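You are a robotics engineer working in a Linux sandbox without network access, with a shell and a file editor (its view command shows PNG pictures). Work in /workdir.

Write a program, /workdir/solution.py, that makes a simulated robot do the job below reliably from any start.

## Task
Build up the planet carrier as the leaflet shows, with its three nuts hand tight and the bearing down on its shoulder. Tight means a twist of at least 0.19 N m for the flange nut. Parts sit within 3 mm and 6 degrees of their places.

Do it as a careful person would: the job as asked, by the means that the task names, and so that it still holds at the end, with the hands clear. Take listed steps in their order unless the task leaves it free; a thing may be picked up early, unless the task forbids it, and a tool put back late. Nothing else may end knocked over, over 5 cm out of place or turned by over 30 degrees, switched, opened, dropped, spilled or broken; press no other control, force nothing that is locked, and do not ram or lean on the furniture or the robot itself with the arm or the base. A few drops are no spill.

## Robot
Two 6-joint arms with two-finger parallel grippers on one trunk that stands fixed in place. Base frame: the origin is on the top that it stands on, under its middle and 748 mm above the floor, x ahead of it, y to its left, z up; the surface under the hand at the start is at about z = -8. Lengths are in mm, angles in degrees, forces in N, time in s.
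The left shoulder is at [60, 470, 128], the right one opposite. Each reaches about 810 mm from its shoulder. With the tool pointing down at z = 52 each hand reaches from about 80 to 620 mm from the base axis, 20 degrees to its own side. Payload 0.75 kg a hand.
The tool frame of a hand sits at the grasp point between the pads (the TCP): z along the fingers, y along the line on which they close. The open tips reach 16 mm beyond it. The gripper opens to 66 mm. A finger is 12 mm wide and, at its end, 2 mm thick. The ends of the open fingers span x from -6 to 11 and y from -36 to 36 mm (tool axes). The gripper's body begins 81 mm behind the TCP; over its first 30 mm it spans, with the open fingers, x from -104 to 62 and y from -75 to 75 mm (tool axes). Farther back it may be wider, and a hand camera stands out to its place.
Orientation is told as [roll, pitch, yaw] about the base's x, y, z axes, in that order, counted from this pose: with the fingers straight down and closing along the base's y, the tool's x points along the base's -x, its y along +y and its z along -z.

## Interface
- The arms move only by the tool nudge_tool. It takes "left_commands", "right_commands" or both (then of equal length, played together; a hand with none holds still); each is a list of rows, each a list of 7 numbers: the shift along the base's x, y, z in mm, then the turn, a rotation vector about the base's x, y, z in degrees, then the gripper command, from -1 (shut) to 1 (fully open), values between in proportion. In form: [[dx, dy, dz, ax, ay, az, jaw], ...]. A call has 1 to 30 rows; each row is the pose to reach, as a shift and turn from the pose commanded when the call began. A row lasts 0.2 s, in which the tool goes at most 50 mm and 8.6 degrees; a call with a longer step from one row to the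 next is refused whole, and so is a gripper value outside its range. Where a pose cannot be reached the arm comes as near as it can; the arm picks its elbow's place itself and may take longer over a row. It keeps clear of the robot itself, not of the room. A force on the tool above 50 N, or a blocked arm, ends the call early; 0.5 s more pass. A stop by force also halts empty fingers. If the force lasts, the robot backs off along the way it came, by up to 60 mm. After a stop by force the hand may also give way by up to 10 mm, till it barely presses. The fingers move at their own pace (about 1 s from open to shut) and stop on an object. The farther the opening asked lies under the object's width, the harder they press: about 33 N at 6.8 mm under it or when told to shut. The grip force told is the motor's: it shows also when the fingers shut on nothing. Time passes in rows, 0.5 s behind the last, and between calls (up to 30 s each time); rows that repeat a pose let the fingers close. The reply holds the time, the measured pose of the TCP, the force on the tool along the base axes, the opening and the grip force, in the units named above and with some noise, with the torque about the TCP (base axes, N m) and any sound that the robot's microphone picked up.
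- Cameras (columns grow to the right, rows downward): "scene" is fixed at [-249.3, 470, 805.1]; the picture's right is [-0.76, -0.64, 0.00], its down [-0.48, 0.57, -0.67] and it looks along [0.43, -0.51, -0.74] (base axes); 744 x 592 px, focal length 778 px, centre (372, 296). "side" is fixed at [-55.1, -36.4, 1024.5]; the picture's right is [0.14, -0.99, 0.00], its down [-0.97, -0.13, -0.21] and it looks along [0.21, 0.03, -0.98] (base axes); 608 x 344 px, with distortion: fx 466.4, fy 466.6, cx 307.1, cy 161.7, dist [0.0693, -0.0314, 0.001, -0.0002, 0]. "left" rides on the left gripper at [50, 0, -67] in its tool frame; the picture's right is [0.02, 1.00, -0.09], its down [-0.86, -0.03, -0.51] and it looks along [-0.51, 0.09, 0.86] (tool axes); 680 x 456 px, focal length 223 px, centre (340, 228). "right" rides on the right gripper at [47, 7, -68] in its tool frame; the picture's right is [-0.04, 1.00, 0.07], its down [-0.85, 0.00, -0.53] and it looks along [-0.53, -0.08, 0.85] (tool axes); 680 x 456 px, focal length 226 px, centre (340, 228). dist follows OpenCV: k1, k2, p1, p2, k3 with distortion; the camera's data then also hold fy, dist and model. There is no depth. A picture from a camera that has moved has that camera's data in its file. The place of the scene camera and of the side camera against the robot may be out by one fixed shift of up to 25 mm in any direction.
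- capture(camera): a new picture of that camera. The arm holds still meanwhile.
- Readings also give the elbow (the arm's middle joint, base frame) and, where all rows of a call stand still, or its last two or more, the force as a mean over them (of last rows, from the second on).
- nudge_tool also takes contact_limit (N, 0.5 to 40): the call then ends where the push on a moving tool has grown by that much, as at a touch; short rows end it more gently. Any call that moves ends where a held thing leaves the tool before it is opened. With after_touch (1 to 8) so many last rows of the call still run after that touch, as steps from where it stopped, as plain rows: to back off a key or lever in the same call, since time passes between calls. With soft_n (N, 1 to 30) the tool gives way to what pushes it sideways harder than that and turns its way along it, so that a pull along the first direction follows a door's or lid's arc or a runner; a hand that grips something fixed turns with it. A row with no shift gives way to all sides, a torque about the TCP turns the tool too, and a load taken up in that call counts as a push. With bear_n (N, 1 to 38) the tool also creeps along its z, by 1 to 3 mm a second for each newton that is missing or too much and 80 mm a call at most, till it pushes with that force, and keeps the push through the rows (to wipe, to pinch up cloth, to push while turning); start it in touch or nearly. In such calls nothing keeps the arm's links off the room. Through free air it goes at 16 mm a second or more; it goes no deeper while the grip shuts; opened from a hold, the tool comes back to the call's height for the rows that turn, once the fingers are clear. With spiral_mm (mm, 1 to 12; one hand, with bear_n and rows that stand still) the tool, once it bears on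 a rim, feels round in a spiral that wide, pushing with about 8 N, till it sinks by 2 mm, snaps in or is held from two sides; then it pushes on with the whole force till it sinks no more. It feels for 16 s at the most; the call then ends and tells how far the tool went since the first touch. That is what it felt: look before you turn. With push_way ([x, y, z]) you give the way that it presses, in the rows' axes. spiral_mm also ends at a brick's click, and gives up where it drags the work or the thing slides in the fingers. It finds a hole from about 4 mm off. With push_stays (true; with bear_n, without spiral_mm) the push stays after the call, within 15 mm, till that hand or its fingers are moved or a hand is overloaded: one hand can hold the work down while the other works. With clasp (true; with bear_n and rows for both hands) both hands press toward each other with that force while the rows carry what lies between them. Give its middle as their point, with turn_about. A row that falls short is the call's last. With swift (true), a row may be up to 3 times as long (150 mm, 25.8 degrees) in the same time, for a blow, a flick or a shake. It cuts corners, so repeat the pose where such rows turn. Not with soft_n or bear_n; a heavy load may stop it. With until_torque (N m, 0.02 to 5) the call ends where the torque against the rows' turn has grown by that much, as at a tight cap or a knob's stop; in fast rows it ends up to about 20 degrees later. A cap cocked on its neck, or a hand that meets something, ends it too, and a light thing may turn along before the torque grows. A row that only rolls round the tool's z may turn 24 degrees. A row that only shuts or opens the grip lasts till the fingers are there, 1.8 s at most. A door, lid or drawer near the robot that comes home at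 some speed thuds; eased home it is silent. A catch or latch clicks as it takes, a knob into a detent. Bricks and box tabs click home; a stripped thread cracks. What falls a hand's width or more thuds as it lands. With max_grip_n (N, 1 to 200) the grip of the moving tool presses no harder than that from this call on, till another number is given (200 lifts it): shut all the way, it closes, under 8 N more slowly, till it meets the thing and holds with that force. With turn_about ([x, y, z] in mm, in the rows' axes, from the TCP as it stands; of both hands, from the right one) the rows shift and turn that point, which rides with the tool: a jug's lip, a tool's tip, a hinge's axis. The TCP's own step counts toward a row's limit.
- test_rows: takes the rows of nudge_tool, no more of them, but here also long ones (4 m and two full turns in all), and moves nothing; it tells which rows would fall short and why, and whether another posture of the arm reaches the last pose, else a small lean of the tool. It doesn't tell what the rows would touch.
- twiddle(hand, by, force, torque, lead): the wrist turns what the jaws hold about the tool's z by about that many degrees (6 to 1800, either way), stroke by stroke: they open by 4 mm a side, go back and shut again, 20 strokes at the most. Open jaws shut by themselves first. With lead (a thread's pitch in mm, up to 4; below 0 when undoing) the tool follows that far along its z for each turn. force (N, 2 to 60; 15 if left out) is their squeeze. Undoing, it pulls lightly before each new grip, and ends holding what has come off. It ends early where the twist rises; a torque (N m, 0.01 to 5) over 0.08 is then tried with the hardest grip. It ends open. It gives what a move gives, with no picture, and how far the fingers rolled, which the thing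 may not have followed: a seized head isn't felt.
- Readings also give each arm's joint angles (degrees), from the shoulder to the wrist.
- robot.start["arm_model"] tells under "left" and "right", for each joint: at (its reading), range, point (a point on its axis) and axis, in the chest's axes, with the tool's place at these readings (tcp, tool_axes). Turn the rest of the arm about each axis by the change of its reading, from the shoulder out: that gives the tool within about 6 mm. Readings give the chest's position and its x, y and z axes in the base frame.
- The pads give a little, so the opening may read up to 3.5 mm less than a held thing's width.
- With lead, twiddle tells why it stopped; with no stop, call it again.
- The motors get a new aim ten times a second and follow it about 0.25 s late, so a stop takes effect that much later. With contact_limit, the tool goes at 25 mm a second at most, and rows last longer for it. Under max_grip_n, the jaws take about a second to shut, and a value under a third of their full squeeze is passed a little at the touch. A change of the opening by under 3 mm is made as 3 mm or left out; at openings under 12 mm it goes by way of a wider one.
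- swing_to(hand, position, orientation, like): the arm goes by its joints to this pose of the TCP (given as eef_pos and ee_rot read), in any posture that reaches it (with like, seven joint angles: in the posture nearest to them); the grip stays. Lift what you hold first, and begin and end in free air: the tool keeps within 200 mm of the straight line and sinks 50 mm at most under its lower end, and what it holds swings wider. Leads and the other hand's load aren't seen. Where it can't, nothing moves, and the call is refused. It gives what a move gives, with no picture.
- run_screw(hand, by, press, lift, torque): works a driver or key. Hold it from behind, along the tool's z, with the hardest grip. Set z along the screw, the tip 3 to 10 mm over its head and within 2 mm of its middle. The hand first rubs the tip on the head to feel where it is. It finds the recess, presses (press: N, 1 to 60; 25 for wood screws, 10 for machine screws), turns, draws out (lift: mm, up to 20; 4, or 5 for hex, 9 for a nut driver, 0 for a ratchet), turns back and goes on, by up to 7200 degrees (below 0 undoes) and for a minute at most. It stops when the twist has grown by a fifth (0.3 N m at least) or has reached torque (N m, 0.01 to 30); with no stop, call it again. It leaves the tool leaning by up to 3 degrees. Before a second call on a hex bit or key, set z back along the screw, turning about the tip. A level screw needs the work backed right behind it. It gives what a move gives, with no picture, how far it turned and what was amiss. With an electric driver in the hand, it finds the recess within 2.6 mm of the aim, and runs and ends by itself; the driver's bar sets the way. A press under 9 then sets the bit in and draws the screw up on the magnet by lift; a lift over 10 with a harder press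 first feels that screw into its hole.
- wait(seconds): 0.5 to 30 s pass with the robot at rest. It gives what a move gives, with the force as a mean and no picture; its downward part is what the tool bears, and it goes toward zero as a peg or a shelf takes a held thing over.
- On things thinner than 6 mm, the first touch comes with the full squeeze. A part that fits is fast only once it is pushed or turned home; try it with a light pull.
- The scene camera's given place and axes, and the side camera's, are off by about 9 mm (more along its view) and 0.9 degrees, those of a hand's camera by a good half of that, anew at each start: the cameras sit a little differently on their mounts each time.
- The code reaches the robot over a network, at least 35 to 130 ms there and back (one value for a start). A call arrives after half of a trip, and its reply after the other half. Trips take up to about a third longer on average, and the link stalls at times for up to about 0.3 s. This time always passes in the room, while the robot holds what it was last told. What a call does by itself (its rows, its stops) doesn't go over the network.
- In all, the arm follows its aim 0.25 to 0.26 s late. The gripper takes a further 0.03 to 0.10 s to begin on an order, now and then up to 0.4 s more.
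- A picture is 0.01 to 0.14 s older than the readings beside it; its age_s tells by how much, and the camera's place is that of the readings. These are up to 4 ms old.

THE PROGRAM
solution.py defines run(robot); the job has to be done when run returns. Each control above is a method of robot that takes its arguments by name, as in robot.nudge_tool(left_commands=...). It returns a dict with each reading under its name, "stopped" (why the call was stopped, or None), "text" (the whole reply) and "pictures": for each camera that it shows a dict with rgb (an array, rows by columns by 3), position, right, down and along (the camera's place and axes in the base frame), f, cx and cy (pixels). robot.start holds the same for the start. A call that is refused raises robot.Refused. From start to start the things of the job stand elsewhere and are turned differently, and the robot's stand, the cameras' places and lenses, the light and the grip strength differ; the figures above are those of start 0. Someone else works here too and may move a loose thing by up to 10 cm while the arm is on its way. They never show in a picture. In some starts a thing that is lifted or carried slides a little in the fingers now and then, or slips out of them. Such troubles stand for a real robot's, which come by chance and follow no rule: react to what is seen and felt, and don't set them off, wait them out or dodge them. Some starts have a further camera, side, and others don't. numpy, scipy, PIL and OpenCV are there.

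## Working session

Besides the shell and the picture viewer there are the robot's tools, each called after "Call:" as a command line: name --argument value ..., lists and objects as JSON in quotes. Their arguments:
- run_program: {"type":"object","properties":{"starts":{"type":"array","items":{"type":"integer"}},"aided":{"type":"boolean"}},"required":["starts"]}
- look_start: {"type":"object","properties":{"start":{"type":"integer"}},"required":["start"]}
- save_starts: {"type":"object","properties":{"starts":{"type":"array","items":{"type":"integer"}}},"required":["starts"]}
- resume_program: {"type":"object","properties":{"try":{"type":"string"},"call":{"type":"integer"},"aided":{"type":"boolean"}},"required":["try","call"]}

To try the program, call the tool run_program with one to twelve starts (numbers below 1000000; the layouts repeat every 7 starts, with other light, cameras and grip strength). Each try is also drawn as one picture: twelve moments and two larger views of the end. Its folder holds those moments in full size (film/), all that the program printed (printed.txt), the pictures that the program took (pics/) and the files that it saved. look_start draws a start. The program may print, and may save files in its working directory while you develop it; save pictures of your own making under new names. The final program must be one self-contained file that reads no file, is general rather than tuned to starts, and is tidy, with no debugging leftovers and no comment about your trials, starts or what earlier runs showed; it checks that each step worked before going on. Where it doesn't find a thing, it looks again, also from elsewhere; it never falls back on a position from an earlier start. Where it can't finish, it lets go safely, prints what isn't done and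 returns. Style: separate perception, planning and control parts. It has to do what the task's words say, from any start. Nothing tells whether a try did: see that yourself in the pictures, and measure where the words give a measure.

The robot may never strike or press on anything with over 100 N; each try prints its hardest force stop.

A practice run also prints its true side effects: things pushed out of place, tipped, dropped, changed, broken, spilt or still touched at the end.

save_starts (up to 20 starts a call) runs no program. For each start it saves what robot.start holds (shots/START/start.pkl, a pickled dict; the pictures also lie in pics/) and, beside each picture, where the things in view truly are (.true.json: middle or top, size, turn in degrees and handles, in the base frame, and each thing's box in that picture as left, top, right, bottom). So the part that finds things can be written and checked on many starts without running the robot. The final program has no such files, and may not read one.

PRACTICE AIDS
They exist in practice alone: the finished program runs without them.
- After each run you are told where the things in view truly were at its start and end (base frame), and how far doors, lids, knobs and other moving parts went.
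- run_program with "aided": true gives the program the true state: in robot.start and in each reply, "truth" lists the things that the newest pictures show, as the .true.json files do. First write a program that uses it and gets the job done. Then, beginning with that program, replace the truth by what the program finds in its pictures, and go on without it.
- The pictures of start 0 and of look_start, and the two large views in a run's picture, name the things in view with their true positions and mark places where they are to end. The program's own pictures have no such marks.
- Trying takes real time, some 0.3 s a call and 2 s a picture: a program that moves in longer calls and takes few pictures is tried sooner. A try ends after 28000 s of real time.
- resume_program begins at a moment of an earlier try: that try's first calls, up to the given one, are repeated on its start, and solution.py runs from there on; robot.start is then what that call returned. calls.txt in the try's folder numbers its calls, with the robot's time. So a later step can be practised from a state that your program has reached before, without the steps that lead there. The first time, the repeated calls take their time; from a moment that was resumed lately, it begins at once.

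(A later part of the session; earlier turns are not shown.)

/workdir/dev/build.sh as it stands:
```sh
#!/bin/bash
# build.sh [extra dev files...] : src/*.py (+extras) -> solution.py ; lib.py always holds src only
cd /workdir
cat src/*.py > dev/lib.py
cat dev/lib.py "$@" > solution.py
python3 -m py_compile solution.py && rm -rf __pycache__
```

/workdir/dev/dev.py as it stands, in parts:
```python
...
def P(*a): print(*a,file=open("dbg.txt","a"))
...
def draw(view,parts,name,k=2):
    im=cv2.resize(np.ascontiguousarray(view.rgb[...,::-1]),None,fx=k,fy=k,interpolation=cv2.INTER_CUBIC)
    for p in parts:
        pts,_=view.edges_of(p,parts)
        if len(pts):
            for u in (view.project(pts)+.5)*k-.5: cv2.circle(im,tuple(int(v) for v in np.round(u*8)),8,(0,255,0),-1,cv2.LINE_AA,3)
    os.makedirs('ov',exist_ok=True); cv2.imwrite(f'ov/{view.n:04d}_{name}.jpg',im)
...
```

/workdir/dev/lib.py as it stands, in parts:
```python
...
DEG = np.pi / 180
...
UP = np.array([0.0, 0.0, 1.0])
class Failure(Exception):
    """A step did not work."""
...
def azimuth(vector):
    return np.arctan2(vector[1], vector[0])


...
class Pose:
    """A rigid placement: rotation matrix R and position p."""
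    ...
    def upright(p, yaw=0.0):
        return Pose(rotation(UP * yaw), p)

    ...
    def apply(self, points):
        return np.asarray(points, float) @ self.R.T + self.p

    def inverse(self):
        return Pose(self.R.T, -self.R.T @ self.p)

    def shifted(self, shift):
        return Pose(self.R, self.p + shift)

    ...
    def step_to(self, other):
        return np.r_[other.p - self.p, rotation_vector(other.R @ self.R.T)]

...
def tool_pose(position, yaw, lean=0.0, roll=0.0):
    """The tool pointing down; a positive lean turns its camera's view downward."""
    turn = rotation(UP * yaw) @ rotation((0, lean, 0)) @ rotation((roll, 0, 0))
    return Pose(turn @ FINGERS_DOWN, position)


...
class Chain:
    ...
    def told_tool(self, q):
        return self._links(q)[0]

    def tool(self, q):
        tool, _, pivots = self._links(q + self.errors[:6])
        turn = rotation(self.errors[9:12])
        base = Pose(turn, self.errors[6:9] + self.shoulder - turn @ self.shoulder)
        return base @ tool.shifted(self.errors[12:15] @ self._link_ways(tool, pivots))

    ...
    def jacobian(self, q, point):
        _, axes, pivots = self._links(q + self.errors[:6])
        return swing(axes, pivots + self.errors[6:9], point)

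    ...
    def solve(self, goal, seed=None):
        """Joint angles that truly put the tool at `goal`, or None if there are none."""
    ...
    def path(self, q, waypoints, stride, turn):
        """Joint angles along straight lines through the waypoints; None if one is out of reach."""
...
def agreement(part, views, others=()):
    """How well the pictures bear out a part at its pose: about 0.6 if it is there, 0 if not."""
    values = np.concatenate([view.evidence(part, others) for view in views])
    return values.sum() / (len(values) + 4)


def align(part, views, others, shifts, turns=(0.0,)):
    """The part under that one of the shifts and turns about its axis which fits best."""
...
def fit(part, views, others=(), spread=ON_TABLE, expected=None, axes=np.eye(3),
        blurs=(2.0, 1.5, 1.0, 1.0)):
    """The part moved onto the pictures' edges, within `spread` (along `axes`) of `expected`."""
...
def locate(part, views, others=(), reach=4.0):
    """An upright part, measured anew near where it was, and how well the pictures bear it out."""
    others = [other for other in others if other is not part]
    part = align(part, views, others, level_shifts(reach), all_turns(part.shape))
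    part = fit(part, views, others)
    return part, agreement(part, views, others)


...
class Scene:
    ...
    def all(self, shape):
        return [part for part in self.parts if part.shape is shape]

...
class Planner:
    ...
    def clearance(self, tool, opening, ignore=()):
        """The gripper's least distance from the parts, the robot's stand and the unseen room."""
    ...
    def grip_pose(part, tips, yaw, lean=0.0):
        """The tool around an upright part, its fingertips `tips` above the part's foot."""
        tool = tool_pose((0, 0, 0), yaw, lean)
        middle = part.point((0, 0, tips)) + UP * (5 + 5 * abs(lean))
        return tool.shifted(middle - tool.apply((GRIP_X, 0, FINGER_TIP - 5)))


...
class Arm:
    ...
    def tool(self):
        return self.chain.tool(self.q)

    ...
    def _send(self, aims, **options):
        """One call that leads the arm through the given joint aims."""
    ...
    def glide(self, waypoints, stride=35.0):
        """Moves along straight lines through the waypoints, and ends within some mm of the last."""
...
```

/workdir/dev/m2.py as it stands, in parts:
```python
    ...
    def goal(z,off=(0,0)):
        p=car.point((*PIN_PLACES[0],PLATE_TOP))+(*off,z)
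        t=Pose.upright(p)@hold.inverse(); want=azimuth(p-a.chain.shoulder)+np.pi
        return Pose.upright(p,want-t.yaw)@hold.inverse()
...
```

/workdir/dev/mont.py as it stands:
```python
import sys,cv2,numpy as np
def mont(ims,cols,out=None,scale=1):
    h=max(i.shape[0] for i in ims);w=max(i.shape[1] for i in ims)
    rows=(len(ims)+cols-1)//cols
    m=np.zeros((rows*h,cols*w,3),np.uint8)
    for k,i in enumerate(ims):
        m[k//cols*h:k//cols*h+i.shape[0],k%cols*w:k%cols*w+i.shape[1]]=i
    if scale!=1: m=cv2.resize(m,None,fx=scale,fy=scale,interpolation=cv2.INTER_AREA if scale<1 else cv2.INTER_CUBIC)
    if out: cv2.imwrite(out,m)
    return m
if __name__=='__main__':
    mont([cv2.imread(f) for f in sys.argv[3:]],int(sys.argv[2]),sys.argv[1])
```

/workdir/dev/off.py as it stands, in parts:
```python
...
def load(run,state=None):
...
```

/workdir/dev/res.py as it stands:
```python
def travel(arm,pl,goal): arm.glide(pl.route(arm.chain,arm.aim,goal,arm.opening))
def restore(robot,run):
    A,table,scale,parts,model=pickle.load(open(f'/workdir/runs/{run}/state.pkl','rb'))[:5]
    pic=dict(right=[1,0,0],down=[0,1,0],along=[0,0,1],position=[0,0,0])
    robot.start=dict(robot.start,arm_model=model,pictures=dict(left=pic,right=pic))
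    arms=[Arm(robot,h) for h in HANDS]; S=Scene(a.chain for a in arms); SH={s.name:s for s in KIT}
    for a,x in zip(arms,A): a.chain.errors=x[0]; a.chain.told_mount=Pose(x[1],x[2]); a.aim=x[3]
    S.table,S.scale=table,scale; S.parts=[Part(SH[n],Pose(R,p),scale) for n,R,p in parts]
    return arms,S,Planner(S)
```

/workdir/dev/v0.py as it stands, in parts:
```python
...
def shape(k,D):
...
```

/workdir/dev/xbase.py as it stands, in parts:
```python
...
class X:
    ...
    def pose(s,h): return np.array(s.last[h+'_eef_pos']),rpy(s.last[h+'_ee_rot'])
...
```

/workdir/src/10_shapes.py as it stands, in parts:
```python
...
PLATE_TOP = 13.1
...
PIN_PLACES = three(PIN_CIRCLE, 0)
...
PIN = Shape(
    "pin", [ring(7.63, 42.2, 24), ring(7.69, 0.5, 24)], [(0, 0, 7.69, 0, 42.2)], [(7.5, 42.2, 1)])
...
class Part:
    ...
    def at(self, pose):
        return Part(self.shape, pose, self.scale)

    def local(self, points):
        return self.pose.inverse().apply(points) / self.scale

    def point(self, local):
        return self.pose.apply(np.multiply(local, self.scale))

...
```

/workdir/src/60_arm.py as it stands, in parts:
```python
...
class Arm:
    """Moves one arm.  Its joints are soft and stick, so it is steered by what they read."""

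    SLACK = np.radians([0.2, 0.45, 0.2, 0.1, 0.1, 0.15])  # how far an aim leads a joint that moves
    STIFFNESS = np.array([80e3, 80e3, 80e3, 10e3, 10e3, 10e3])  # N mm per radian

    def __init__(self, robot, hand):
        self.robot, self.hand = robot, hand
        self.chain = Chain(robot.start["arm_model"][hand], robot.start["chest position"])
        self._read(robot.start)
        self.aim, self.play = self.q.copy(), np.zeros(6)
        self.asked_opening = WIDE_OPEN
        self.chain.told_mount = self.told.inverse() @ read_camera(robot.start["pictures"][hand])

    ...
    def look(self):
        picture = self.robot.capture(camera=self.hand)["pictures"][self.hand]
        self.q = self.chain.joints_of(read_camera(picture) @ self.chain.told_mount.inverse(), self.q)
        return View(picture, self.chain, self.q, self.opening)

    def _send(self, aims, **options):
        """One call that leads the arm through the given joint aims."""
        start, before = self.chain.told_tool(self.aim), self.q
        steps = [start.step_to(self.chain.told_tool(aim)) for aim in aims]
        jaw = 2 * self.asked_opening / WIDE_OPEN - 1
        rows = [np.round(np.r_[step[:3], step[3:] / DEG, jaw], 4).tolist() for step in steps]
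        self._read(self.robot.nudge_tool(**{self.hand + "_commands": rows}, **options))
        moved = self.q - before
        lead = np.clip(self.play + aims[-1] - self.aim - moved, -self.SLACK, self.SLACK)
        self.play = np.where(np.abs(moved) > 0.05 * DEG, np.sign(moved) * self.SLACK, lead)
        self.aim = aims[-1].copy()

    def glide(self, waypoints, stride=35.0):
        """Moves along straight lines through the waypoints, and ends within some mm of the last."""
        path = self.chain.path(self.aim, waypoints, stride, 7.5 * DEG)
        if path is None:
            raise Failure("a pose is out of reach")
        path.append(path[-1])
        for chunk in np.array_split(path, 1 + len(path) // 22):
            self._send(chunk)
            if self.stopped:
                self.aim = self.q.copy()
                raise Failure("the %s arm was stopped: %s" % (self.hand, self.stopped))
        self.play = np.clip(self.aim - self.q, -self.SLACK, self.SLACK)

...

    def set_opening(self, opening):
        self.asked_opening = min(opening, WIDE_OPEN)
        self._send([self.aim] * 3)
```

```bash
cd /workdir && cat dev/e3.py dev/e4.py; head -c 5000 runs/006_start3/dbg.txt
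```

```text
def run(robot):
    x=X(robot);h='left';k=K(robot.start['arm_model'][h]);np.set_printoptions(suppress=True,precision=2,linewidth=200)
    def jrows(dqs,**kw):
        q=k.q(x.last,h);p,R,_=k.fk(q);rows=[]
        for d in dqs:
            a,b,_=k.fk(q+np.radians(d));rows.append([*map(float,a-p),*map(float,np.degrees(rv(b@R.T))),x.jaw[h]])
        x.call('nudge_tool',left_commands=rows,**kw)
    def crow(ds,**kw): x.call('nudge_tool',left_commands=[[*map(float,d),0,0,0,x.jaw[h]] for d in ds],**kw)
    def sh(t): P(t,np.degrees(k.q(x.last,h)-q0),np.array(x.last[h+'_eef_pos'])-p0,x.last[h+'_ft_force'])
    try:
        x.go('right',[200,-250,200],[0,0,55],it=1,v=False);x.go('left',[200,150,200],[0,0,-55],it=1,v=False)
        x.go(h,[200,20,110],[0,0,-70],it=2,v=False);q0=k.q(x.last,h);p0=np.array(x.last[h+'_eef_pos'])
        for i in range(2): x.call('wait',seconds=2);sh('wait')
        one=np.ones(6)
        jrows([one*-.5,-one,-one*1.5]);sh('-1.5')
        for i in range(12): jrows([one*.2]);sh(f'{-1.3+.2*i:.1f}')
        for i in range(8): jrows([-one*.2]);sh(f'{.7-.2*i:.1f}')
        jrows([one*.7]);sh('0')
        for rep in range(2):
            for sg in (1,-1):
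                jrows([one*sg*a for a in (1,1.5,1.5,1.2,.9,.6,.4,.2,.1,0)]);sh(f'from {sg}')
        for rep in range(2):
            for sg in (1,-1):
                jrows([one*sg*a*(-1)**i for i,a in enumerate(np.linspace(1,0,14)) for _ in range(2)]);sh(f'dither {sg}')
        for rep in range(3):
            crow([[0,0,z] for z in (10,20,20,16,12,9,6,4,2,1,0)]);sh('from above')
        for i in range(5): crow([[0,0,-z] for z in (1,2,3)]);sh('down3')
        crow([[0,0,15]]);sh('up')
        for j in (0,-1,1,-1,.3):
            x.jaw[h]=j;crow([[0,0,0]]);sh(f'jaw {j}');crow([[0,0,0]]);sh('still')
    finally: x.save()
def run(robot):
    x=X(robot);h='left';k=K(robot.start['arm_model'][h]);np.set_printoptions(suppress=True,precision=2,linewidth=200)
    def jrows(dqs,**kw):
        q=k.q(x.last,h);p,R,_=k.fk(q);rows=[]
        for d in dqs:
            a,b,_=k.fk(q+np.radians(d));rows.append([*map(float,a-p),*map(float,np.degrees(rv(b@R.T))),x.jaw[h]])
        x.call('nudge_tool',left_commands=rows,**kw)
    def crow(ds,**kw): x.call('nudge_tool',left_commands=[[*map(float,d),0,0,0,x.jaw[h]] for d in ds],**kw)
    def sh(t): P(t,np.degrees(k.q(x.last,h)-q0),np.array(x.last[h+'_eef_pos'])-p0,tau())
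    def tau():
        l=x.last;J=k.fk(k.q(l,h))[2];J[:3]/=1000;return (-J.T@np.r_[l[h+'_ft_force'],l[h+'_torque']])[[0,1,2,4]]
    try:
        x.go('right',[200,-250,200],[0,0,55],it=1,v=False);x.go('left',[200,150,200],[0,0,-55],it=1,v=False)
        x.go(h,[200,20,110],[0,0,-70],it=2,v=False);q0=k.q(x.last,h);p0=np.array(x.last[h+'_eef_pos'])
        crow([[0,3,-3]]);sh('centre')
        for i in range(10): crow([[0,0,.01*(-1)**i]]*8);sh('tiny')
        for i in range(10): crow([[0,0,.3*(-1)**i]]*8);sh('small')
        for i in range(10): crow([[0,0,z] for z in (15,30,30,25,20,16,12,9,6,4,2,1,0)]);sh('above')
        for i in range(10): crow([[z,0,0] for z in (10,10,8,6,4,2,1,0)]);sh('side')
        for i in range(6): crow([[z,0,0] for z in np.linspace(8,0,28)]);sh('slow side')
        for i in range(12): crow([[0,0,-2]]);sh('down2')
    finally: x.save()
centre [-0.02  0.05  0.17 -0.01 -0.52 -0.12] [ 0.5 -0.9 -1.3] [-0.05  0.74  1.41  0.71]
tiny [-0.02  0.06  0.18 -0.01 -0.54 -0.12] [ 0.5 -0.9 -1.4] [-0.3   1.    1.31  0.51]
tiny [-0.02  0.06  0.18 -0.01 -0.54 -0.12] [ 0.5 -0.9 -1.4] [0.63 0.63 1.16 0.57]
tiny [-0.02  0.06  0.18 -0.01 -0.54 -0.12] [ 0.5 -0.9 -1.4] [-0.04  0.55  1.09  0.56]
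tiny [-0.02  0.06  0.18 -0.01 -0.54 -0.12] [ 0.5 -0.9 -1.4] [-0.11  0.51  1.03  0.52]
tiny [-0.02  0.06  0.18 -0.01 -0.54 -0.12] [ 0.5 -0.9 -1.4] [0.38 0.37 0.85 0.45]
tiny [-0.02  0.04  0.22 -0.01 -0.55 -0.12] [ 0.5 -0.8 -1.4] [-0.02  0.83  1.4   0.63]
tiny [-0.02  0.04  0.22 -0.01 -0.55 -0.12] [ 0.5 -0.8 -1.4] [0.29 0.82 1.12 0.46]
tiny [-0.02  0.04  0.22 -0.01 -0.55 -0.12] [ 0.5 -0.8 -1.4] [0.03 0.73 1.14 0.51]
tiny [-0.02  0.04  0.22 -0.01 -0.55 -0.12] [ 0.5 -0.8 -1.4] [-0.11  0.35  1.    0.58]
tiny [-0.02  0.04  0.22 -0.01 -0.55 -0.12] [ 0.5 -0.8 -1.4] [0.47 0.58 0.96 0.45]
small [-0.02  0.04  0.22 -0.01 -0.55 -0.12] [ 0.5 -0.8 -1.4] [0.1 0.6 1.3 0.7]
small [-0.02  0.04  0.22 -0.01 -0.55 -0.12] [ 0.5 -0.8 -1.4] [-0.34  0.03  0.14  0.07]
small [-0.02  0.02  0.24 -0.01 -0.46 -0.22] [ 0.3 -0.4 -1.4] [ 0.1  -0.23 -0.83 -0.5 ]
small [-0.01  0.07  0.19 -0.   -0.35 -0.21] [ 0.2 -0.3 -1.5] [ 0.   -0.22 -0.8  -0.47]
small [-0.01  0.07  0.19 -0.   -0.35 -0.21] [ 0.2 -0.3 -1.5] [ 0.25 -0.26 -0.72 -0.43]
small [-0.01  0.07  0.19 -0.   -0.35 -0.21] [ 0.2 -0.3 -1.5] [-0.28 -0.29 -0.86 -0.54]
small [-0.04  0.04  0.17  0.   -0.11 -0.24] [ 0.2  0.5 -1.2] [-0.45 -0.24 -0.92 -0.6 ]
small [-0.04  0.03  0.18  0.   -0.21 -0.24] [ 0.3  0.2 -1.2] [-0.12  0.19 -0.66 -0.64]
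small [-0.03  0.03  0.19  0.   -0.22 -0.33] [ 0.2  0.2 -1.2] [ 0.03 -0.14 -0.73 -0.47]
small [-0.04  0.05  0.15  0.   -0.2  -0.34] [ 0.3  0.1 -1.2] [-0.02  0.84  0.23 -0.26]
above [-0.01  0.01 -0.36  0.08 -0.35 -0.33] [ 0.7 -2.8  1.8] [-0.06  0.78  0.77  0.2 ]
above [-0.01  0.05 -0.51  0.08 -0.24 -0.33] [ 0.8 -3.1  2.2] [0.19 0.55 0.73 0.27]
above [ 0.02  0.05 -0.36 -0.02 -0.4  -0.37] [ 0.8 -2.9  1.4] [0.14 0.94 0.88 0.22]
above [ 0.02  0.05 -0.46 -0.02 -0.28 -0.37] [ 0.8 -3.   2. ] [-0.07  0.82  0.76  0.16]
above [-0.04  0.01 -0.54  0.07 -0.37 -0.46] [ 1.2 -3.6  2.7] [-0.02  0.77  0.81  0.23]
above [-0.02  0.05 -0.2  -0.02 -0.45 -0.42] [ 1.  -2.3  0.6] [0.15 1.07 1.02 0.22]
above [-0.07  0.08 -0.62  0.08 -0.27 -0.49] [ 1.4 -3.5  2.5] [0.07 0.83 0.61 0.05]
above [-0.06  0.1  -0.66  0.08 -0.24 -0.48] [ 1.4 -3.6  2.6] [-0.37  0.8   0.81  0.23]
above [-0.01  0.05 -0.45 -0.02 -0.3  -0.41] [ 1.1 -2.9  1.9] [-0.34  0.83  0.86  0.24]
above [-0.05  0.14 -0.81  0.08 -0.14 -0.47] [ 1.4 -3.9  3. ] [0.32 0.78 0.68 0.13]
side [-0.48  0.46 -0.47 -0.01 -0.29 -0.78] [ 4.7 -1.7 -1.4] [0.33 0.33 1.2  0.8 ]
side [-0.54  0.47 -0.49 -0.01 -0.28 -0.74] [ 5.2 -1.6 -1.4] [-0.29  0.29  0.38  0.12]
side [-0.46  0.48 -0.31 -0.   -0.37 -0.66] [ 4.4 -1.3 -2.4] [ 0.37 -0.05  0.29  0.23]
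side [-0.4   0.77 -0.29  0.01 -0.38 -0.61] [ 3.9 -1.3 -4.9] [0.52 0.47 0.92 0.52]
side [-0.49  0.74 -0.23  0.01 -0.32 -0.69] [ 4.4 -0.6 -5. ] [-0.01  0.03  0.8   0.55]
side [-0.42  0.73 -0.21  0.01 -0.22 -0.62] [ 3.7 -0.4 -5. ] [ 0.13 -0.05  0.2   0.16]
side [-0.35  0.71 -0.42  0.   -0.28 -0.55] [ 3.6 -1.7 -3.7] [-0.49  0.58  1.53  0.89]
side [-0.52  0.76 -0.33  0.01 -0.33 -0.72] [ 4.8 -1.  -4.6] [0.09 0.43 1.55 1.  ]
side [-0.47  0.7  -0.2   0.01 -0.3  -0.67] [ 4.2 -0.5 -4.8] [0.22 0.12 0.58 0.38]
side [-0.53  0.77 -0.4   0.01 -0.26 -0.73] [ 4.9 -1.1 -4.3] [0.67 0.2  1.18 0.8 ]
slow side [-0.58  0.8  -0.45  0.01 -0.24 -0.79] [ 5.4 -1.1 -4.3] [-0.32  0.05  0.97  0.75]
slow side [-0.54  0.77 -0.4   0.   -0.36 -0.74] [ 5.1 -1.4 -4.3] [0.5  0.42 1.55 0.96]
slow side [-0.41  0.78 -0.38  0.01 -0.3  -0.61] [ 4.  -1.4 -4.5] [ 0.45 -0.05  0.58  0.47]
slow side [-0.33  0.73 -0.32  0.   -0.41 -0.53] [ 3.4 -1.7 -4.4] [0.01 0.83 1.41 0.7 ]
slow side [-0.41  0.71 -0.3   0.01 -0.3  -0.61] [ 3.9 -1.1 -4.3] [0.44 0.34 1.3  0.87]
slow side [-0.47  0.74 -0.24  0.   -0.5  -0.67] [ 4.5 -1.3 -4.9] [0.1  0.24 1.3  0.87]
down2 [-0.39  0.68 -0.15 -0.   -0.73 -0.59] [ 4.  -1.9 -4.9] [-0.04  0.85  1.31  0.6 ]
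down2 [-0.42  0.74 -0.06 -0.01 -0.98 -0.62] [ 4.4 -2.2 -5.8] [0.28 0.83 1.36 0.63]
down2 [-0.42  0.75 -0.01 -0.01 -1.13 -0.62] [ 4.5 -2.5 -6.1] [0.42 0.37 0.8  0.44]
down2 [-0.42  0.76  0.37 -0.01 -1.43 -0.62] [ 4.2 -1.8 -8.2] [0.04 0.44 0.9  0.46]
down2 [-0.42  0.72  0.64 -0.01 -1.86 -0.62] [ 4.3 -2.  -9.2] [0.32 0.84 1.18 0.45]
down2 [-0.43  0.74  0.84 -0.02 -2.18 -0.63] [  4.5  -2.1 -10.4] [0.19 0.89 1.03 0.36]
down2 [-0.44  0.72  0.92 -0.02 -2.44 -0.64] [  4.7  -2.6 -10.6] [0.38 0.5  0.39 0.05]
down2 [-0.41  0.71  1.41 -0.02 -2.92 -0.61] [  4.3  -2.  -13. ] [-0.1   0.96  0.84  0.18]
down2 [-0.38  0.78  1.72 -0.02 -3.3  -0.58] [  4.   -1.9 -15.2] [0.09 0.87 0.84 0.23]
down2 [-0.37  1.17  1.74 -0.02 -3.51 -0.57] [  4.   -2.3 -18.5] [-0.06  0.55  0.07 -0.22]
down2 [-0.38  1.17  1.96 -0.02 -3.83 -0.58] [  4.1  -2.3 -19.6] [0.36 0.81 0.69 0.1 ]
down2 [-0.37  1.21  2.22 -0.02 -4.22 -0.58] [  
```

```bash
cd /workdir
cat > dev/m3.py <<'E'
def st(a,goal,tip,dz,gb,gw,ex):
    c=a.chain; tool=a.tool; level=goal.shifted(UP*(tool.p[2]-goal.p[2]))
    miss=c.solve(level,a.q)-a.q; J=c.jacobian(a.q,tool.apply(tip))
    ch=np.linalg.solve(J,[0,0,-dz,0,0,0]); ch[:3]+=gb*miss[:3]; ch[5]+=.6*miss[5]
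    lat=gw*(J@miss)[:2]-ex*gb*J[:2,:3]@miss[:3]
    ch[3:5]+=np.linalg.solve(J[:2,3:5],lat)
    a._send([a.aim+ch*.5,a.aim+ch])
def main(robot):
    arms,S,pl=restore(robot,'007_start3'); a=arms[0]; tip=np.array([0,0,35.])
    for gb,gw,ex,fine in[(.6,.7,.5,0),(.6,.7,.5,.25),(.8,.9,.5,0),(.4,.5,.5,.4)]:
        P('cfg',gb,gw,ex,fine)
        for xy in[(230,-30),(60,220),(260,250),(170,20)]:
            p=np.r_[xy,90.]; g=tool_pose(p,azimuth(p-a.chain.shoulder))
            a.glide([a.tool.shifted(UP*(170-a.tool.p[2])),g.shifted(UP*80),g.shifted(UP*45)]); E=[]
            for k in range(25):
                h=a.tool.p[2]-90; e=a.tool.apply(tip)-g.apply(tip); E.append((h,np.hypot(*e[:2]),np.hypot(*g.step_to(a.tool)[3:5])/DEG))
                if h<0: break
                st(a,g,tip,np.clip(h/5,2,7),gb if h>12 else fine,gw,ex)
            E=np.array(E); P(xy,' '.join('%d:%.1f'%tuple(e[:2]) for e in E),'tilt',E[-1,2].round(1))
E
dev/build.sh dev/dev.py dev/res.py dev/m3.py
```

```text
(no output)
```

Call:
resume_program --try "007_start3" --call 104 --aided true

```text
start 3: the program ran to its end; ended at 390 s after 225 calls; force stops 0; side effects: none; picture: runs/009_start3/film.png
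truly, at the start (base frame, mm): planet pin middle [206.0, 202.0, 16.0], turned -106.0 degrees; flanged bush middle [77.0, 130.0, 7.0], turned -111.0 degrees; planet gear middle [242.0, 130.0, 6.0], turned -89.0 degrees; planet pin middle [38.0, 158.0, 16.0], turned -100.0 degrees; flanged bush middle [118.0, 213.0, 7.0], turned -64.0 degrees; planet gear middle [277.0, 230.0, 6.0], turned -96.0 degrees; planet pin middle [87.0, 299.0, 16.0], turned -85.0 degrees; flanged bush middle [315.0, 282.0, 7.0], turned -97.0 degrees; planet gear middle [236.0, 326.0, 6.0], turned -74.0 degrees; carrier cover middle [188.0, -174.0, 14.0], turned -88.0 degrees; blue-sealed bearing middle [209.0, -387.0, 1.0], turned -74.0 degrees; flange nut middle [53.0, -119.0, 2.0], turned -112.0 degrees; flange nut middle [-4.0, -199.0, 2.0], turned -67.0 degrees; flange nut middle [55.0, -308.0, 2.0], turned -83.0 degrees; leaflet middle [462.0, -23.0, 136.0], turned -80.0 degrees; planet carrier middle [201.0, -19.0, 24.0], turned -67.0 degrees
truly, at the end (base frame, mm): planet pin middle [206.0, 202.0, 16.0], turned -106.0 degrees; flanged bush middle [77.0, 130.0, 7.0], turned -111.0 degrees; planet gear middle [242.0, 130.0, 6.0], turned -89.0 degrees; planet pin middle [38.0, 158.0, 16.0], turned -100.0 degrees; flanged bush middle [118.0, 213.0, 7.0], turned -64.0 degrees; planet gear middle [277.0, 230.0, 6.0], turned -96.0 degrees; planet pin middle [87.0, 299.0, 16.0], turned -85.0 degrees; flanged bush middle [315.0, 282.0, 7.0], turned -97.0 degrees; planet gear middle [236.0, 326.0, 6.0], turned -74.0 degrees; carrier cover middle [188.0, -174.0, 14.0], turned -88.0 degrees; blue-sealed bearing middle [209.0, -387.0, 1.0], turned -74.0 degrees; flange nut middle [53.0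, -119.0, 2.0], turned -112.0 degrees; flange nut middle [-4.0, -199.0, 2.0], turned -67.0 degrees; flange nut middle [55.0, -308.0, 2.0], turned -83.0 degrees; planet carrier middle [201.0, -19.0, 24.0], turned -67.0 degrees; leaflet middle [462.0, -23.0, 136.0], turned -80.0 degrees
```

```bash
cd /workdir; cat runs/009_start3/dbg.txt
```

```text
cfg 0.6 0.7 0.5 0
(230, -30) 44:0.9 37:0.8 31:1.2 22:0.8 20:0.3 14:1.2 9:1.1 9:0.6 8:0.4 8:0.5 5:0.7 2:0.5 1:0.3 -1:1.1 tilt 0.1
(60, 220) 50:1.2 42:0.5 36:2.2 29:0.6 24:0.8 18:0.9 15:1.2 12:0.8 9:1.4 7:0.5 5:0.4 3:0.3 0:0.4 0:1.1 tilt 0.6
(260, 250) 50:2.1 43:2.0 36:1.4 29:1.6 23:1.7 17:0.8 14:0.7 10:0.4 8:0.2 7:0.5 6:0.8 3:0.9 1:1.3 0:0.9 -3:1.4 tilt 0.5
(170, 20) 46:3.1 37:1.8 33:2.7 25:1.2 22:0.3 17:0.2 13:0.6 10:0.4 8:0.2 4:0.5 3:0.3 1:0.3 0:0.2 tilt 0.0
cfg 0.6 0.7 0.5 0.25
(230, -30) 40:1.2 34:0.5 28:0.2 23:0.2 20:1.3 16:0.3 12:1.5 10:1.3 7:1.0 6:1.0 4:1.0 0:1.0 -1:0.6 tilt 0.3
(60, 220) 49:0.9 42:0.7 36:0.8 29:0.9 24:0.9 19:0.7 15:0.6 11:1.5 9:0.6 8:1.0 4:0.8 1:0.5 1:0.2 -1:0.6 tilt 0.2
(260, 250) 50:1.7 42:1.4 36:1.0 29:1.2 23:1.8 18:1.0 14:0.7 12:0.4 9:0.3 7:0.3 5:0.2 2:0.8 1:0.4 0:0.6 tilt 0.2
(170, 20) 44:2.3 37:1.3 32:1.2 25:1.3 21:0.2 16:0.4 13:0.2 11:1.3 9:0.5 6:0.3 4:0.7 2:0.2 0:0.8 -1:0.8 tilt 0.4
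cfg 0.8 0.9 0.5 0
(230, -30) 40:3.0 33:1.5 31:3.7 23:2.1 17:2.5 14:1.0 9:0.9 8:0.8 6:0.5 6:0.8 4:0.5 0:0.6 0:0.1 0:1.0 tilt 0.7
(60, 220) 49:0.7 42:0.6 35:1.6 28:1.0 23:0.7 18:0.5 15:0.6 11:1.0 9:1.1 7:1.2 5:1.5 2:1.2 2:0.9 0:0.8 -1:0.7 tilt 0.2
(260, 250) 50:1.1 43:1.6 36:0.3 28:1.4 23:1.0 17:0.8 14:0.2 12:1.3 9:1.0 7:0.6 5:0.4 3:0.5 1:0.5 0:0.5 tilt 0.4
(170, 20) 46:2.0 37:1.7 32:2.1 25:0.9 21:1.4 17:1.2 14:1.3 11:0.8 7:0.4 5:1.5 3:0.5 0:0.8 0:0.6 -2:0.5 tilt 0.2
cfg 0.4 0.5 0.5 0.4
(230, -30) 46:1.9 31:2.3 20:2.4 19:1.2 18:0.2 14:0.3 8:1.3 8:0.4 6:0.6 6:1.1 4:0.8 2:0.6 0:1.3 0:0.6 0:2.3 -1:1.8 tilt 0.5
(60, 220) 51:3.6 45:0.8 37:1.0 29:1.0 22:1.8 17:1.7 14:0.9 12:0.6 10:0.7 8:1.4 5:0.3 3:0.7 1:0.4 0:0.8 tilt 0.1
(260, 250) 49:1.3 42:1.0 35:0.7 29:0.2 22:0.5 18:0.9 14:2.4 10:1.0 8:0.9 7:0.6 5:0.7 4:0.6 0:0.3 -1:1.0 tilt 0.1
(170, 20) 46:5.5 39:1.3 33:2.0 27:1.2 21:1.2 17:0.5 13:1.0 9:0.6 7:0.8 4:0.7 2:0.5 1:1.1 -1:0.5 tilt 0.4
```

```bash
cd /workdir && python3 - <<'E'
s=open('src/60_arm.py').read()
s=s.replace('''    SLACK = np.radians([0.2, 0.45, 0.2, 0.1, 0.1, 0.15])  # how far an aim leads a joint that moves
''','')
s=s.replace("self.aim, self.play = self.q.copy(), np.zeros(6)","self.aim = self.q.copy()")
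s=s.replace("start, before = self.chain.told_tool(self.aim), self.q","start = self.chain.told_tool(self.aim)")
a=s.index("        moved = self.q - before");b=s.index("        self.aim = aims[-1].copy()")
s=s[:a]+s[b:]
a=s.index("        self.play = np.clip(self.aim");b=s.index("    def set_opening")
s=s[:a]+'''
    def miss(self, goal, tip):
        """Where a point of the tool is, counted from where it is at the goal."""
        return self.tool.apply(tip) - goal.apply(tip)

    def step(self, goal, tip, drop, firmly=False):
        """Sinks by `drop` and steers `tip` toward the plumb line through its goal.

        The wrist sticks least, so it does the fine steering.
        """
        wanted = self.chain.solve(goal.shifted(UP * self.miss(goal, tip)[2]), self.q)
        if wanted is None:
            raise Failure("a pose is out of reach")
        miss, jacobian = wanted - self.q, self.chain.jacobian(self.q, self.tool.apply(tip))
        change = miss * np.r_[[0.6 if firmly else 0.15] * 3, 0, 0, 0.6]
        sideways = (jacobian @ (0.7 * miss - 0.5 * change))[:2]
        change[3:5] = np.linalg.solve(jacobian[:2, 3:5], sideways)
        change += np.linalg.solve(jacobian, [0, 0, -drop, 0, 0, 0])
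        self._send([self.aim + change / 2, self.aim + change])

    def descend(self, goal, tip, tolerance=0.6):
        """Sinks along the plumb line to about the goal, ever slower."""
        for _ in range(40):
            miss = self.miss(goal, tip)
            height, off = miss[2], np.hypot(*miss[:2])
            if height < 1.0 and off < tolerance:
                return
            self.step(goal, tip, np.clip(height / 4, 1.5, 8) * (height >= 1.0), height > 10)

'''+s[b:]
open('src/60_arm.py','w').write(s)
E
cat > dev/pk.py <<'E'
def show(a,goal,t='',tip=(0,0,0)):
    m=goal.step_to(a.tool); P(a.robot.n,t,'err',a.miss(goal,tip).round(1),(m[3:]/DEG).round(1),'F',a.force,a.opening,a.stopped or '')
def pick(a,S,pl,part,tips,width,turns=range(-120,121,10)):
    nat=azimuth(part.pose.p-a.chain.shoulder)
    C=[(min(pl.clearance(pl.grip_pose(part,tips,nat+t*DEG),min(66,width+16),[part]),12)-abs(t)*.02,t) for t in turns]
    c,t=max(C); P('--',part.shape.name,'yaw',t,c); yaw=nat+t*DEG
    g=pl.grip_pose(part,tips,yaw); up=part.height-tips+25
    a.asked_opening=66; travel(a,pl,g.shifted(UP*up))
    v=a.look(); p,sc=locate(part,[v],S.parts); P('loc',p.pose.p-part.pose.p,sc); part.pose=p.pose; draw(v,S.parts,'hover')
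    g=pl.grip_pose(part,tips,yaw)
    a.asked_opening=min(66,width+16)
    a.descend(g,(0,0,12)); show(a,g,'down')
    a.set_opening(0); show(a,g,'shut')
    v=a.look(); p,sc=locate(part,[v],S.parts); P('loc',p.pose.p-part.pose.p,sc); draw(v,[p],'shut')
    S.parts.remove(part); hold=a.tool.inverse()@p.pose; P('hold',hold.p,hold.R[:2,2]/DEG)
    a.glide([g.shifted(UP*60)],15)
    return hold
def held(a,S,part,hold,v):
    p=fit(part.at(v.tool@hold),[v],spread=np.r_[3,3,.05,3*DEG,3*DEG,.2]); hold=v.tool.inverse()@p.pose
    P('hold',hold.p,hold.R[:2,2]/DEG,round(agreement(p,[v]),2)); return p,hold
def relook(a,S,part,hold,name):
    car=S.carrier; v=a.look(); p,hold=held(a,S,part,hold,v); c=fit(car,[v],[p]+[o for o in S.parts if o is not car]); P('car',c.pose.p-car.pose.p,round((c.pose.yaw-car.pose.yaw)/DEG,2)); car.pose=c.pose; draw(v,[p]+S.parts,name); return hold
def target(a,p,hold,turn=0):
    t=Pose.upright(p)@hold.inverse(); want=azimuth(p-a.chain.shoulder)+np.pi+turn
    return Pose.upright(p,want-t.yaw)@hold.inverse()
E
cat > dev/m4.py <<'E'
def main(robot):
    arms,S,pl=restore(robot,'007_start3'); a=arms[0]; car=S.carrier
    for k,(off,opt) in enumerate([((0,0),dict(bear_n=4)),((0,3),dict(bear_n=8,spiral_mm=5)),((1.5,0),dict(bear_n=8,soft_n=2))]):
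        part=S.all(PIN)[0]; hold=pick(a,S,pl,part,22,16)
        goal=lambda z,off=(0,0):target(a,car.point((*PIN_PLACES[k],PLATE_TOP))+(*off,z),hold)
        travel(a,pl,goal(45)); hold=relook(a,S,part,hold,'over')
        a.descend(goal(2.5,off),hold.p); show(a,goal(0),'above',hold.p)
        for i in range(3):
            t=robot.last['time_s']; a._send([a.aim]*(3 if i<2 else 10),**opt); show(a,goal(0),'bear %.1f'%(robot.last['time_s']-t),hold.p)
            P([l for l in robot.last['text'].split('\n') if not l.startswith(('left_','right_','chest','time'))])
            if 'spiral_mm' in opt: break
        a._send([a.aim]*3); show(a,goal(0),'after',hold.p)
        hold=relook(a,S,part,hold,'in')
        a.set_opening(30); show(a,goal(0),'open',hold.p); a.aim=a.q.copy()
        a.glide([a.tool.shifted(UP*45)],12)
        part.pose=Pose.upright(car.point((*PIN_PLACES[k],0))); v=a.look()
        p=align(part,[v],S.parts,np.outer(np.arange(-2,14,.5),UP)); p=fit(p,[v],S.parts,np.r_[.2,.2,3,.01,.01,.1]); P('seat',car.local(p.pose.p),agreement(p,[v],S.parts)); S.parts.append(p); draw(v,S.parts,'done')
E
dev/build.sh dev/dev.py dev/res.py dev/pk.py dev/m4.py
```

```text
(no output)
```

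Call:
resume_program --try "007_start3" --call 104 --aided true

```text
start 3: the program ran to its end; ended at 287 s after 129 calls; force stops 0; side effects: the hand isn't clear of pc pin2; picture: runs/010_start3/film.png
truly, at the start (base frame, mm): planet pin middle [206.0, 202.0, 16.0], turned -106.0 degrees; flanged bush middle [77.0, 130.0, 7.0], turned -111.0 degrees; planet gear middle [242.0, 130.0, 6.0], turned -89.0 degrees; planet pin middle [38.0, 158.0, 16.0], turned -100.0 degrees; flanged bush middle [118.0, 213.0, 7.0], turned -64.0 degrees; planet gear middle [277.0, 230.0, 6.0], turned -96.0 degrees; planet pin middle [87.0, 299.0, 16.0], turned -85.0 degrees; flanged bush middle [315.0, 282.0, 7.0], turned -97.0 degrees; planet gear middle [236.0, 326.0, 6.0], turned -74.0 degrees; carrier cover middle [188.0, -174.0, 14.0], turned -88.0 degrees; blue-sealed bearing middle [209.0, -387.0, 1.0], turned -74.0 degrees; flange nut middle [53.0, -119.0, 2.0], turned -112.0 degrees; flange nut middle [-4.0, -199.0, 2.0], turned -67.0 degrees; flange nut middle [55.0, -308.0, 2.0], turned -83.0 degrees; leaflet middle [462.0, -23.0, 136.0], turned -80.0 degrees; planet carrier middle [201.0, -19.0, 24.0], turned -67.0 degrees
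truly, at the end (base frame, mm): planet pin middle [170.0, 6.0, 18.0], turned -131.0 degrees; flanged bush middle [77.0, 130.0, 7.0], turned -111.0 degrees; planet gear middle [242.0, 130.0, 6.0], turned -89.0 degrees; planet pin middle [235.0, -3.0, 18.0], turned -126.0 degrees; flanged bush middle [118.0, 213.0, 7.0], turned -64.0 degrees; planet gear middle [277.0, 230.0, 6.0], turned -96.0 degrees; planet pin middle [195.0, -55.0, 18.0], turned -83.0 degrees; flanged bush middle [315.0, 282.0, 7.0], turned -97.0 degrees; planet gear middle [236.0, 326.0, 6.0], turned -74.0 degrees; carrier cover middle [188.0, -174.0, 14.0], turned -88.0 degrees; blue-sealed bearing middle [209.0, -387.0, 1.0], turned -74.0 degrees; flange nut middle [53.0, -119.0, 2.0], turned -112.0 degrees; flange nut middle [-4.0, -199.0, 2.0], turned -67.0 degrees; flange nut middle [55.0, -308.0, 2.0], turned -83.0 degrees; planet carrier middle [200.0, -17.0, 24.0], turned -68.0 degrees; leaflet middle [462.0, -23.0, 136.0], turned -80.0 degrees
```

```bash
cd /workdir; sed 's/  */ /g; s/\[ /[/g' runs/010_start3/dbg.txt
```

```text
-- pin yaw 50 11.0
loc [-0.51 0.37 -0.01] 0.6330599
14 down err [0.1 -0.3 -0.2] [-0. 0. 0.2] F [-0.5 -0.6 2.4] 32.0 
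15 shut err [1. 0.2 -0.8] [-0.1 0.2 0. ] F [-1.5 -1.2 2.9] 13.4 
loc [1.31 0.14 0.08] 0.49099448
hold [2.38 0.59 35.24] [0.15 -0.17]
hold [2.27 0.42 35.24] [1.33 -0.29] 0.59
car [-0.01 0.04 0.16] 0.0
31 above err [-0.1 0.4 2.4] [-0.1 0.2 0.2] F [-0.2 0.9 0.6] 13.4 
32 bear 1.2 err [0.4 -0.3 -2.7] [-0.3 0.1 0.2] F [0.7 -0.6 0.3] 13.4 
["left joints allow a turn about the tool's z of: [170.0, -180.0]"]
33 bear 1.2 err [0.5 -0.3 -10.3] [-0.4 0.1 0.2] F [0. -0.8 5.2] 13.4 
["left joints allow a turn about the tool's z of: [170.0, -180.0]"]
34 bear 2.6 err [0.5 -0.3 -10.3] [-0.4 0.1 0.2] F [0.2 -1.2 6.1] 13.4 
["left joints allow a turn about the tool's z of: [170.0, -180.0]"]
35 after err [0.5 -0.3 -10.3] [-0.4 0.1 0.2] F [1.3 -0.2 6.6] 13.4 
hold [-1.09 0.43 35.18] [5.71 0.16] 0.64
car [-0.11 -0.01 -0.14] 0.03
37 open err [1.8 -3.6 -11.2] [-4.7 -1.1 0.3] F [0.6 -0.8 2.8] 30.4 
seat [41.38 0.11 2.37] 0.6684588
-- pin yaw 0 12.0
loc [-0.06 0.58 -0. ] 0.62065727
52 down err [0.2 0.2 0.2] [0.2 0. 0. ] F [-0.3 0.2 2. ] 32.0 
53 shut err [0.9 -0.1 -0.3] [0.1 -0.1 0.2] F [2.3 -1.9 6.7] 13.4 
loc [1. -0.39 -0. ] 0.55223763
hold [2.73 0.43 36.13] [0.1 0.03]
hold [2.38 0.24 36.12] [1.1 -0.3] 0.63
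car [0.35 0. -0.09] 0.16
76 above err [-0.1 3.5 0.6] [0.2 -0.1 -0.1] F [-1.7 4.4 2.6] 13.4 
77 bear 18.4 err [-0. -0.1 -13.1] [0.2 0.2 -1. ] F [-2.1 2.4 11.1] 13.4 
["left joints allow a turn about the tool's z of: [160.0, -180.0]", 'the left tool went since the first touch: [-0.2, -0.1, -3.0]']
78 after err [-0. -0.1 -13.1] [0.2 0.2 -1. ] F [-2.4 2. 10.7] 13.4 
hold [0.11 0.1 36.07] [3.4 0.24] 0.65
car [-0.34 0.65 -0.56] -1.07
80 open err [7.4 -5.8 -13.9] [-3.1 -0.2 -0.5] F [0.9 -2.2 1.7] 30.4 
seat [-20.82 35.81 0.22] 0.47982696
-- pin yaw 0 12.0
loc [0.18 -0.08 -0.1 ] 0.6930613
95 down err [0.3 0.2 0.3] [-0. -0.1 -0.2] F [-0.8 -1. 0.8] 32.0 
96 shut err [0.5 0.4 0.2] [-0. -0.1 -0.3] F [-0.9 0. 1.3] 13.4 
loc [0.63 0.33 -0.12] 0.56716347
hold [2.74 0.36 36.56] [0.04 0.04]
hold [2.12 0.33 36.56] [1.43 0.05] 0.73
car [-1.01 1.09 0.07] -0.3
121 above err [1.8 0.4 -0. ] [0.1 0.2 -0. ] F [-1.5 5.6 -1. ] 13.4 
122 bear 1.2 err [1. -2.7 -0.7] [-0.7 0.1 0.1] F [-1.4 -0.3 8.1] 13.4 
["left joints allow a turn about the tool's z of: [170.0, -180.0]"]
123 bear 1.2 err [1. -2.8 -0.8] [-0.7 0.1 0.1] F [-1.7 0.1 8.5] 13.4 
["left joints allow a turn about the tool's z of: [170.0, -180.0]"]
124 bear 2.6 err [0.9 -2.2 -6.3] [-0.6 0.1 0.1] F [-1.9 -0.6 11.6] 13.4 
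["left joints allow a turn about the tool's z of: [170.0, -180.0]"]
125 after err [0.9 -2.3 -6.4] [-0.6 0.1 0.1] F [-1.6 1.2 11.9] 13.4 
hold [3.12 0.32 36.57] [-2.25 -0.11] 0.7
car [-0.03 0.2 0.32] 0.04
127 open err [2. -2.3 -13.1] [2.7 0.6 0.3] F [0.4 -1.9 0.5] 30.4 
seat [-20.72 -35.72 1.46] 0.66240764
```

```bash
cd /workdir && ls runs/008_start3/ov runs/010_start3/ov | tr '\n' ' '; python3 - <<'E'
import cv2,sys,glob
sys.path.insert(0,'dev'); from mont import mont
F=[sorted(glob.glob('runs/010_start3/ov/*shut*'))[1],sorted(glob.glob('runs/010_start3/ov/*over*'))[1],sorted(glob.glob('runs/010_start3/ov/*_in*'))[0]]+sorted(glob.glob('runs/008_start3/ov/*out*'))[2:]
mont([cv2.imread(f)[200:640,460:900] for f in F],3,'tmp/a.png')
E
```

```text
runs/008_start3/ov: 0002_hover.jpg 0004_hover.jpg 0011_around.jpg 0013_shut.jpg 0017_over.jpg 0019_over.jpg 0021_over.jpg 0023_over.jpg 0026_in.jpg 0028_out.jpg 0038_in.jpg 0040_out.jpg 0043_in.jpg 0045_out.jpg 0057_in.jpg 0059_out.jpg 0071_in.jpg 0073_out.jpg  runs/010_start3/ov: 0002_hover.jpg 0016_shut.jpg 0019_over.jpg 0036_in.jpg 0039_done.jpg 0041_hover.jpg 0054_shut.jpg 0057_over.jpg 0079_in.jpg 0082_done.jpg 0084_hover.jpg 0097_shut.jpg 0100_over.jpg 0126_in.jpg 0129_done.jpg 
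```

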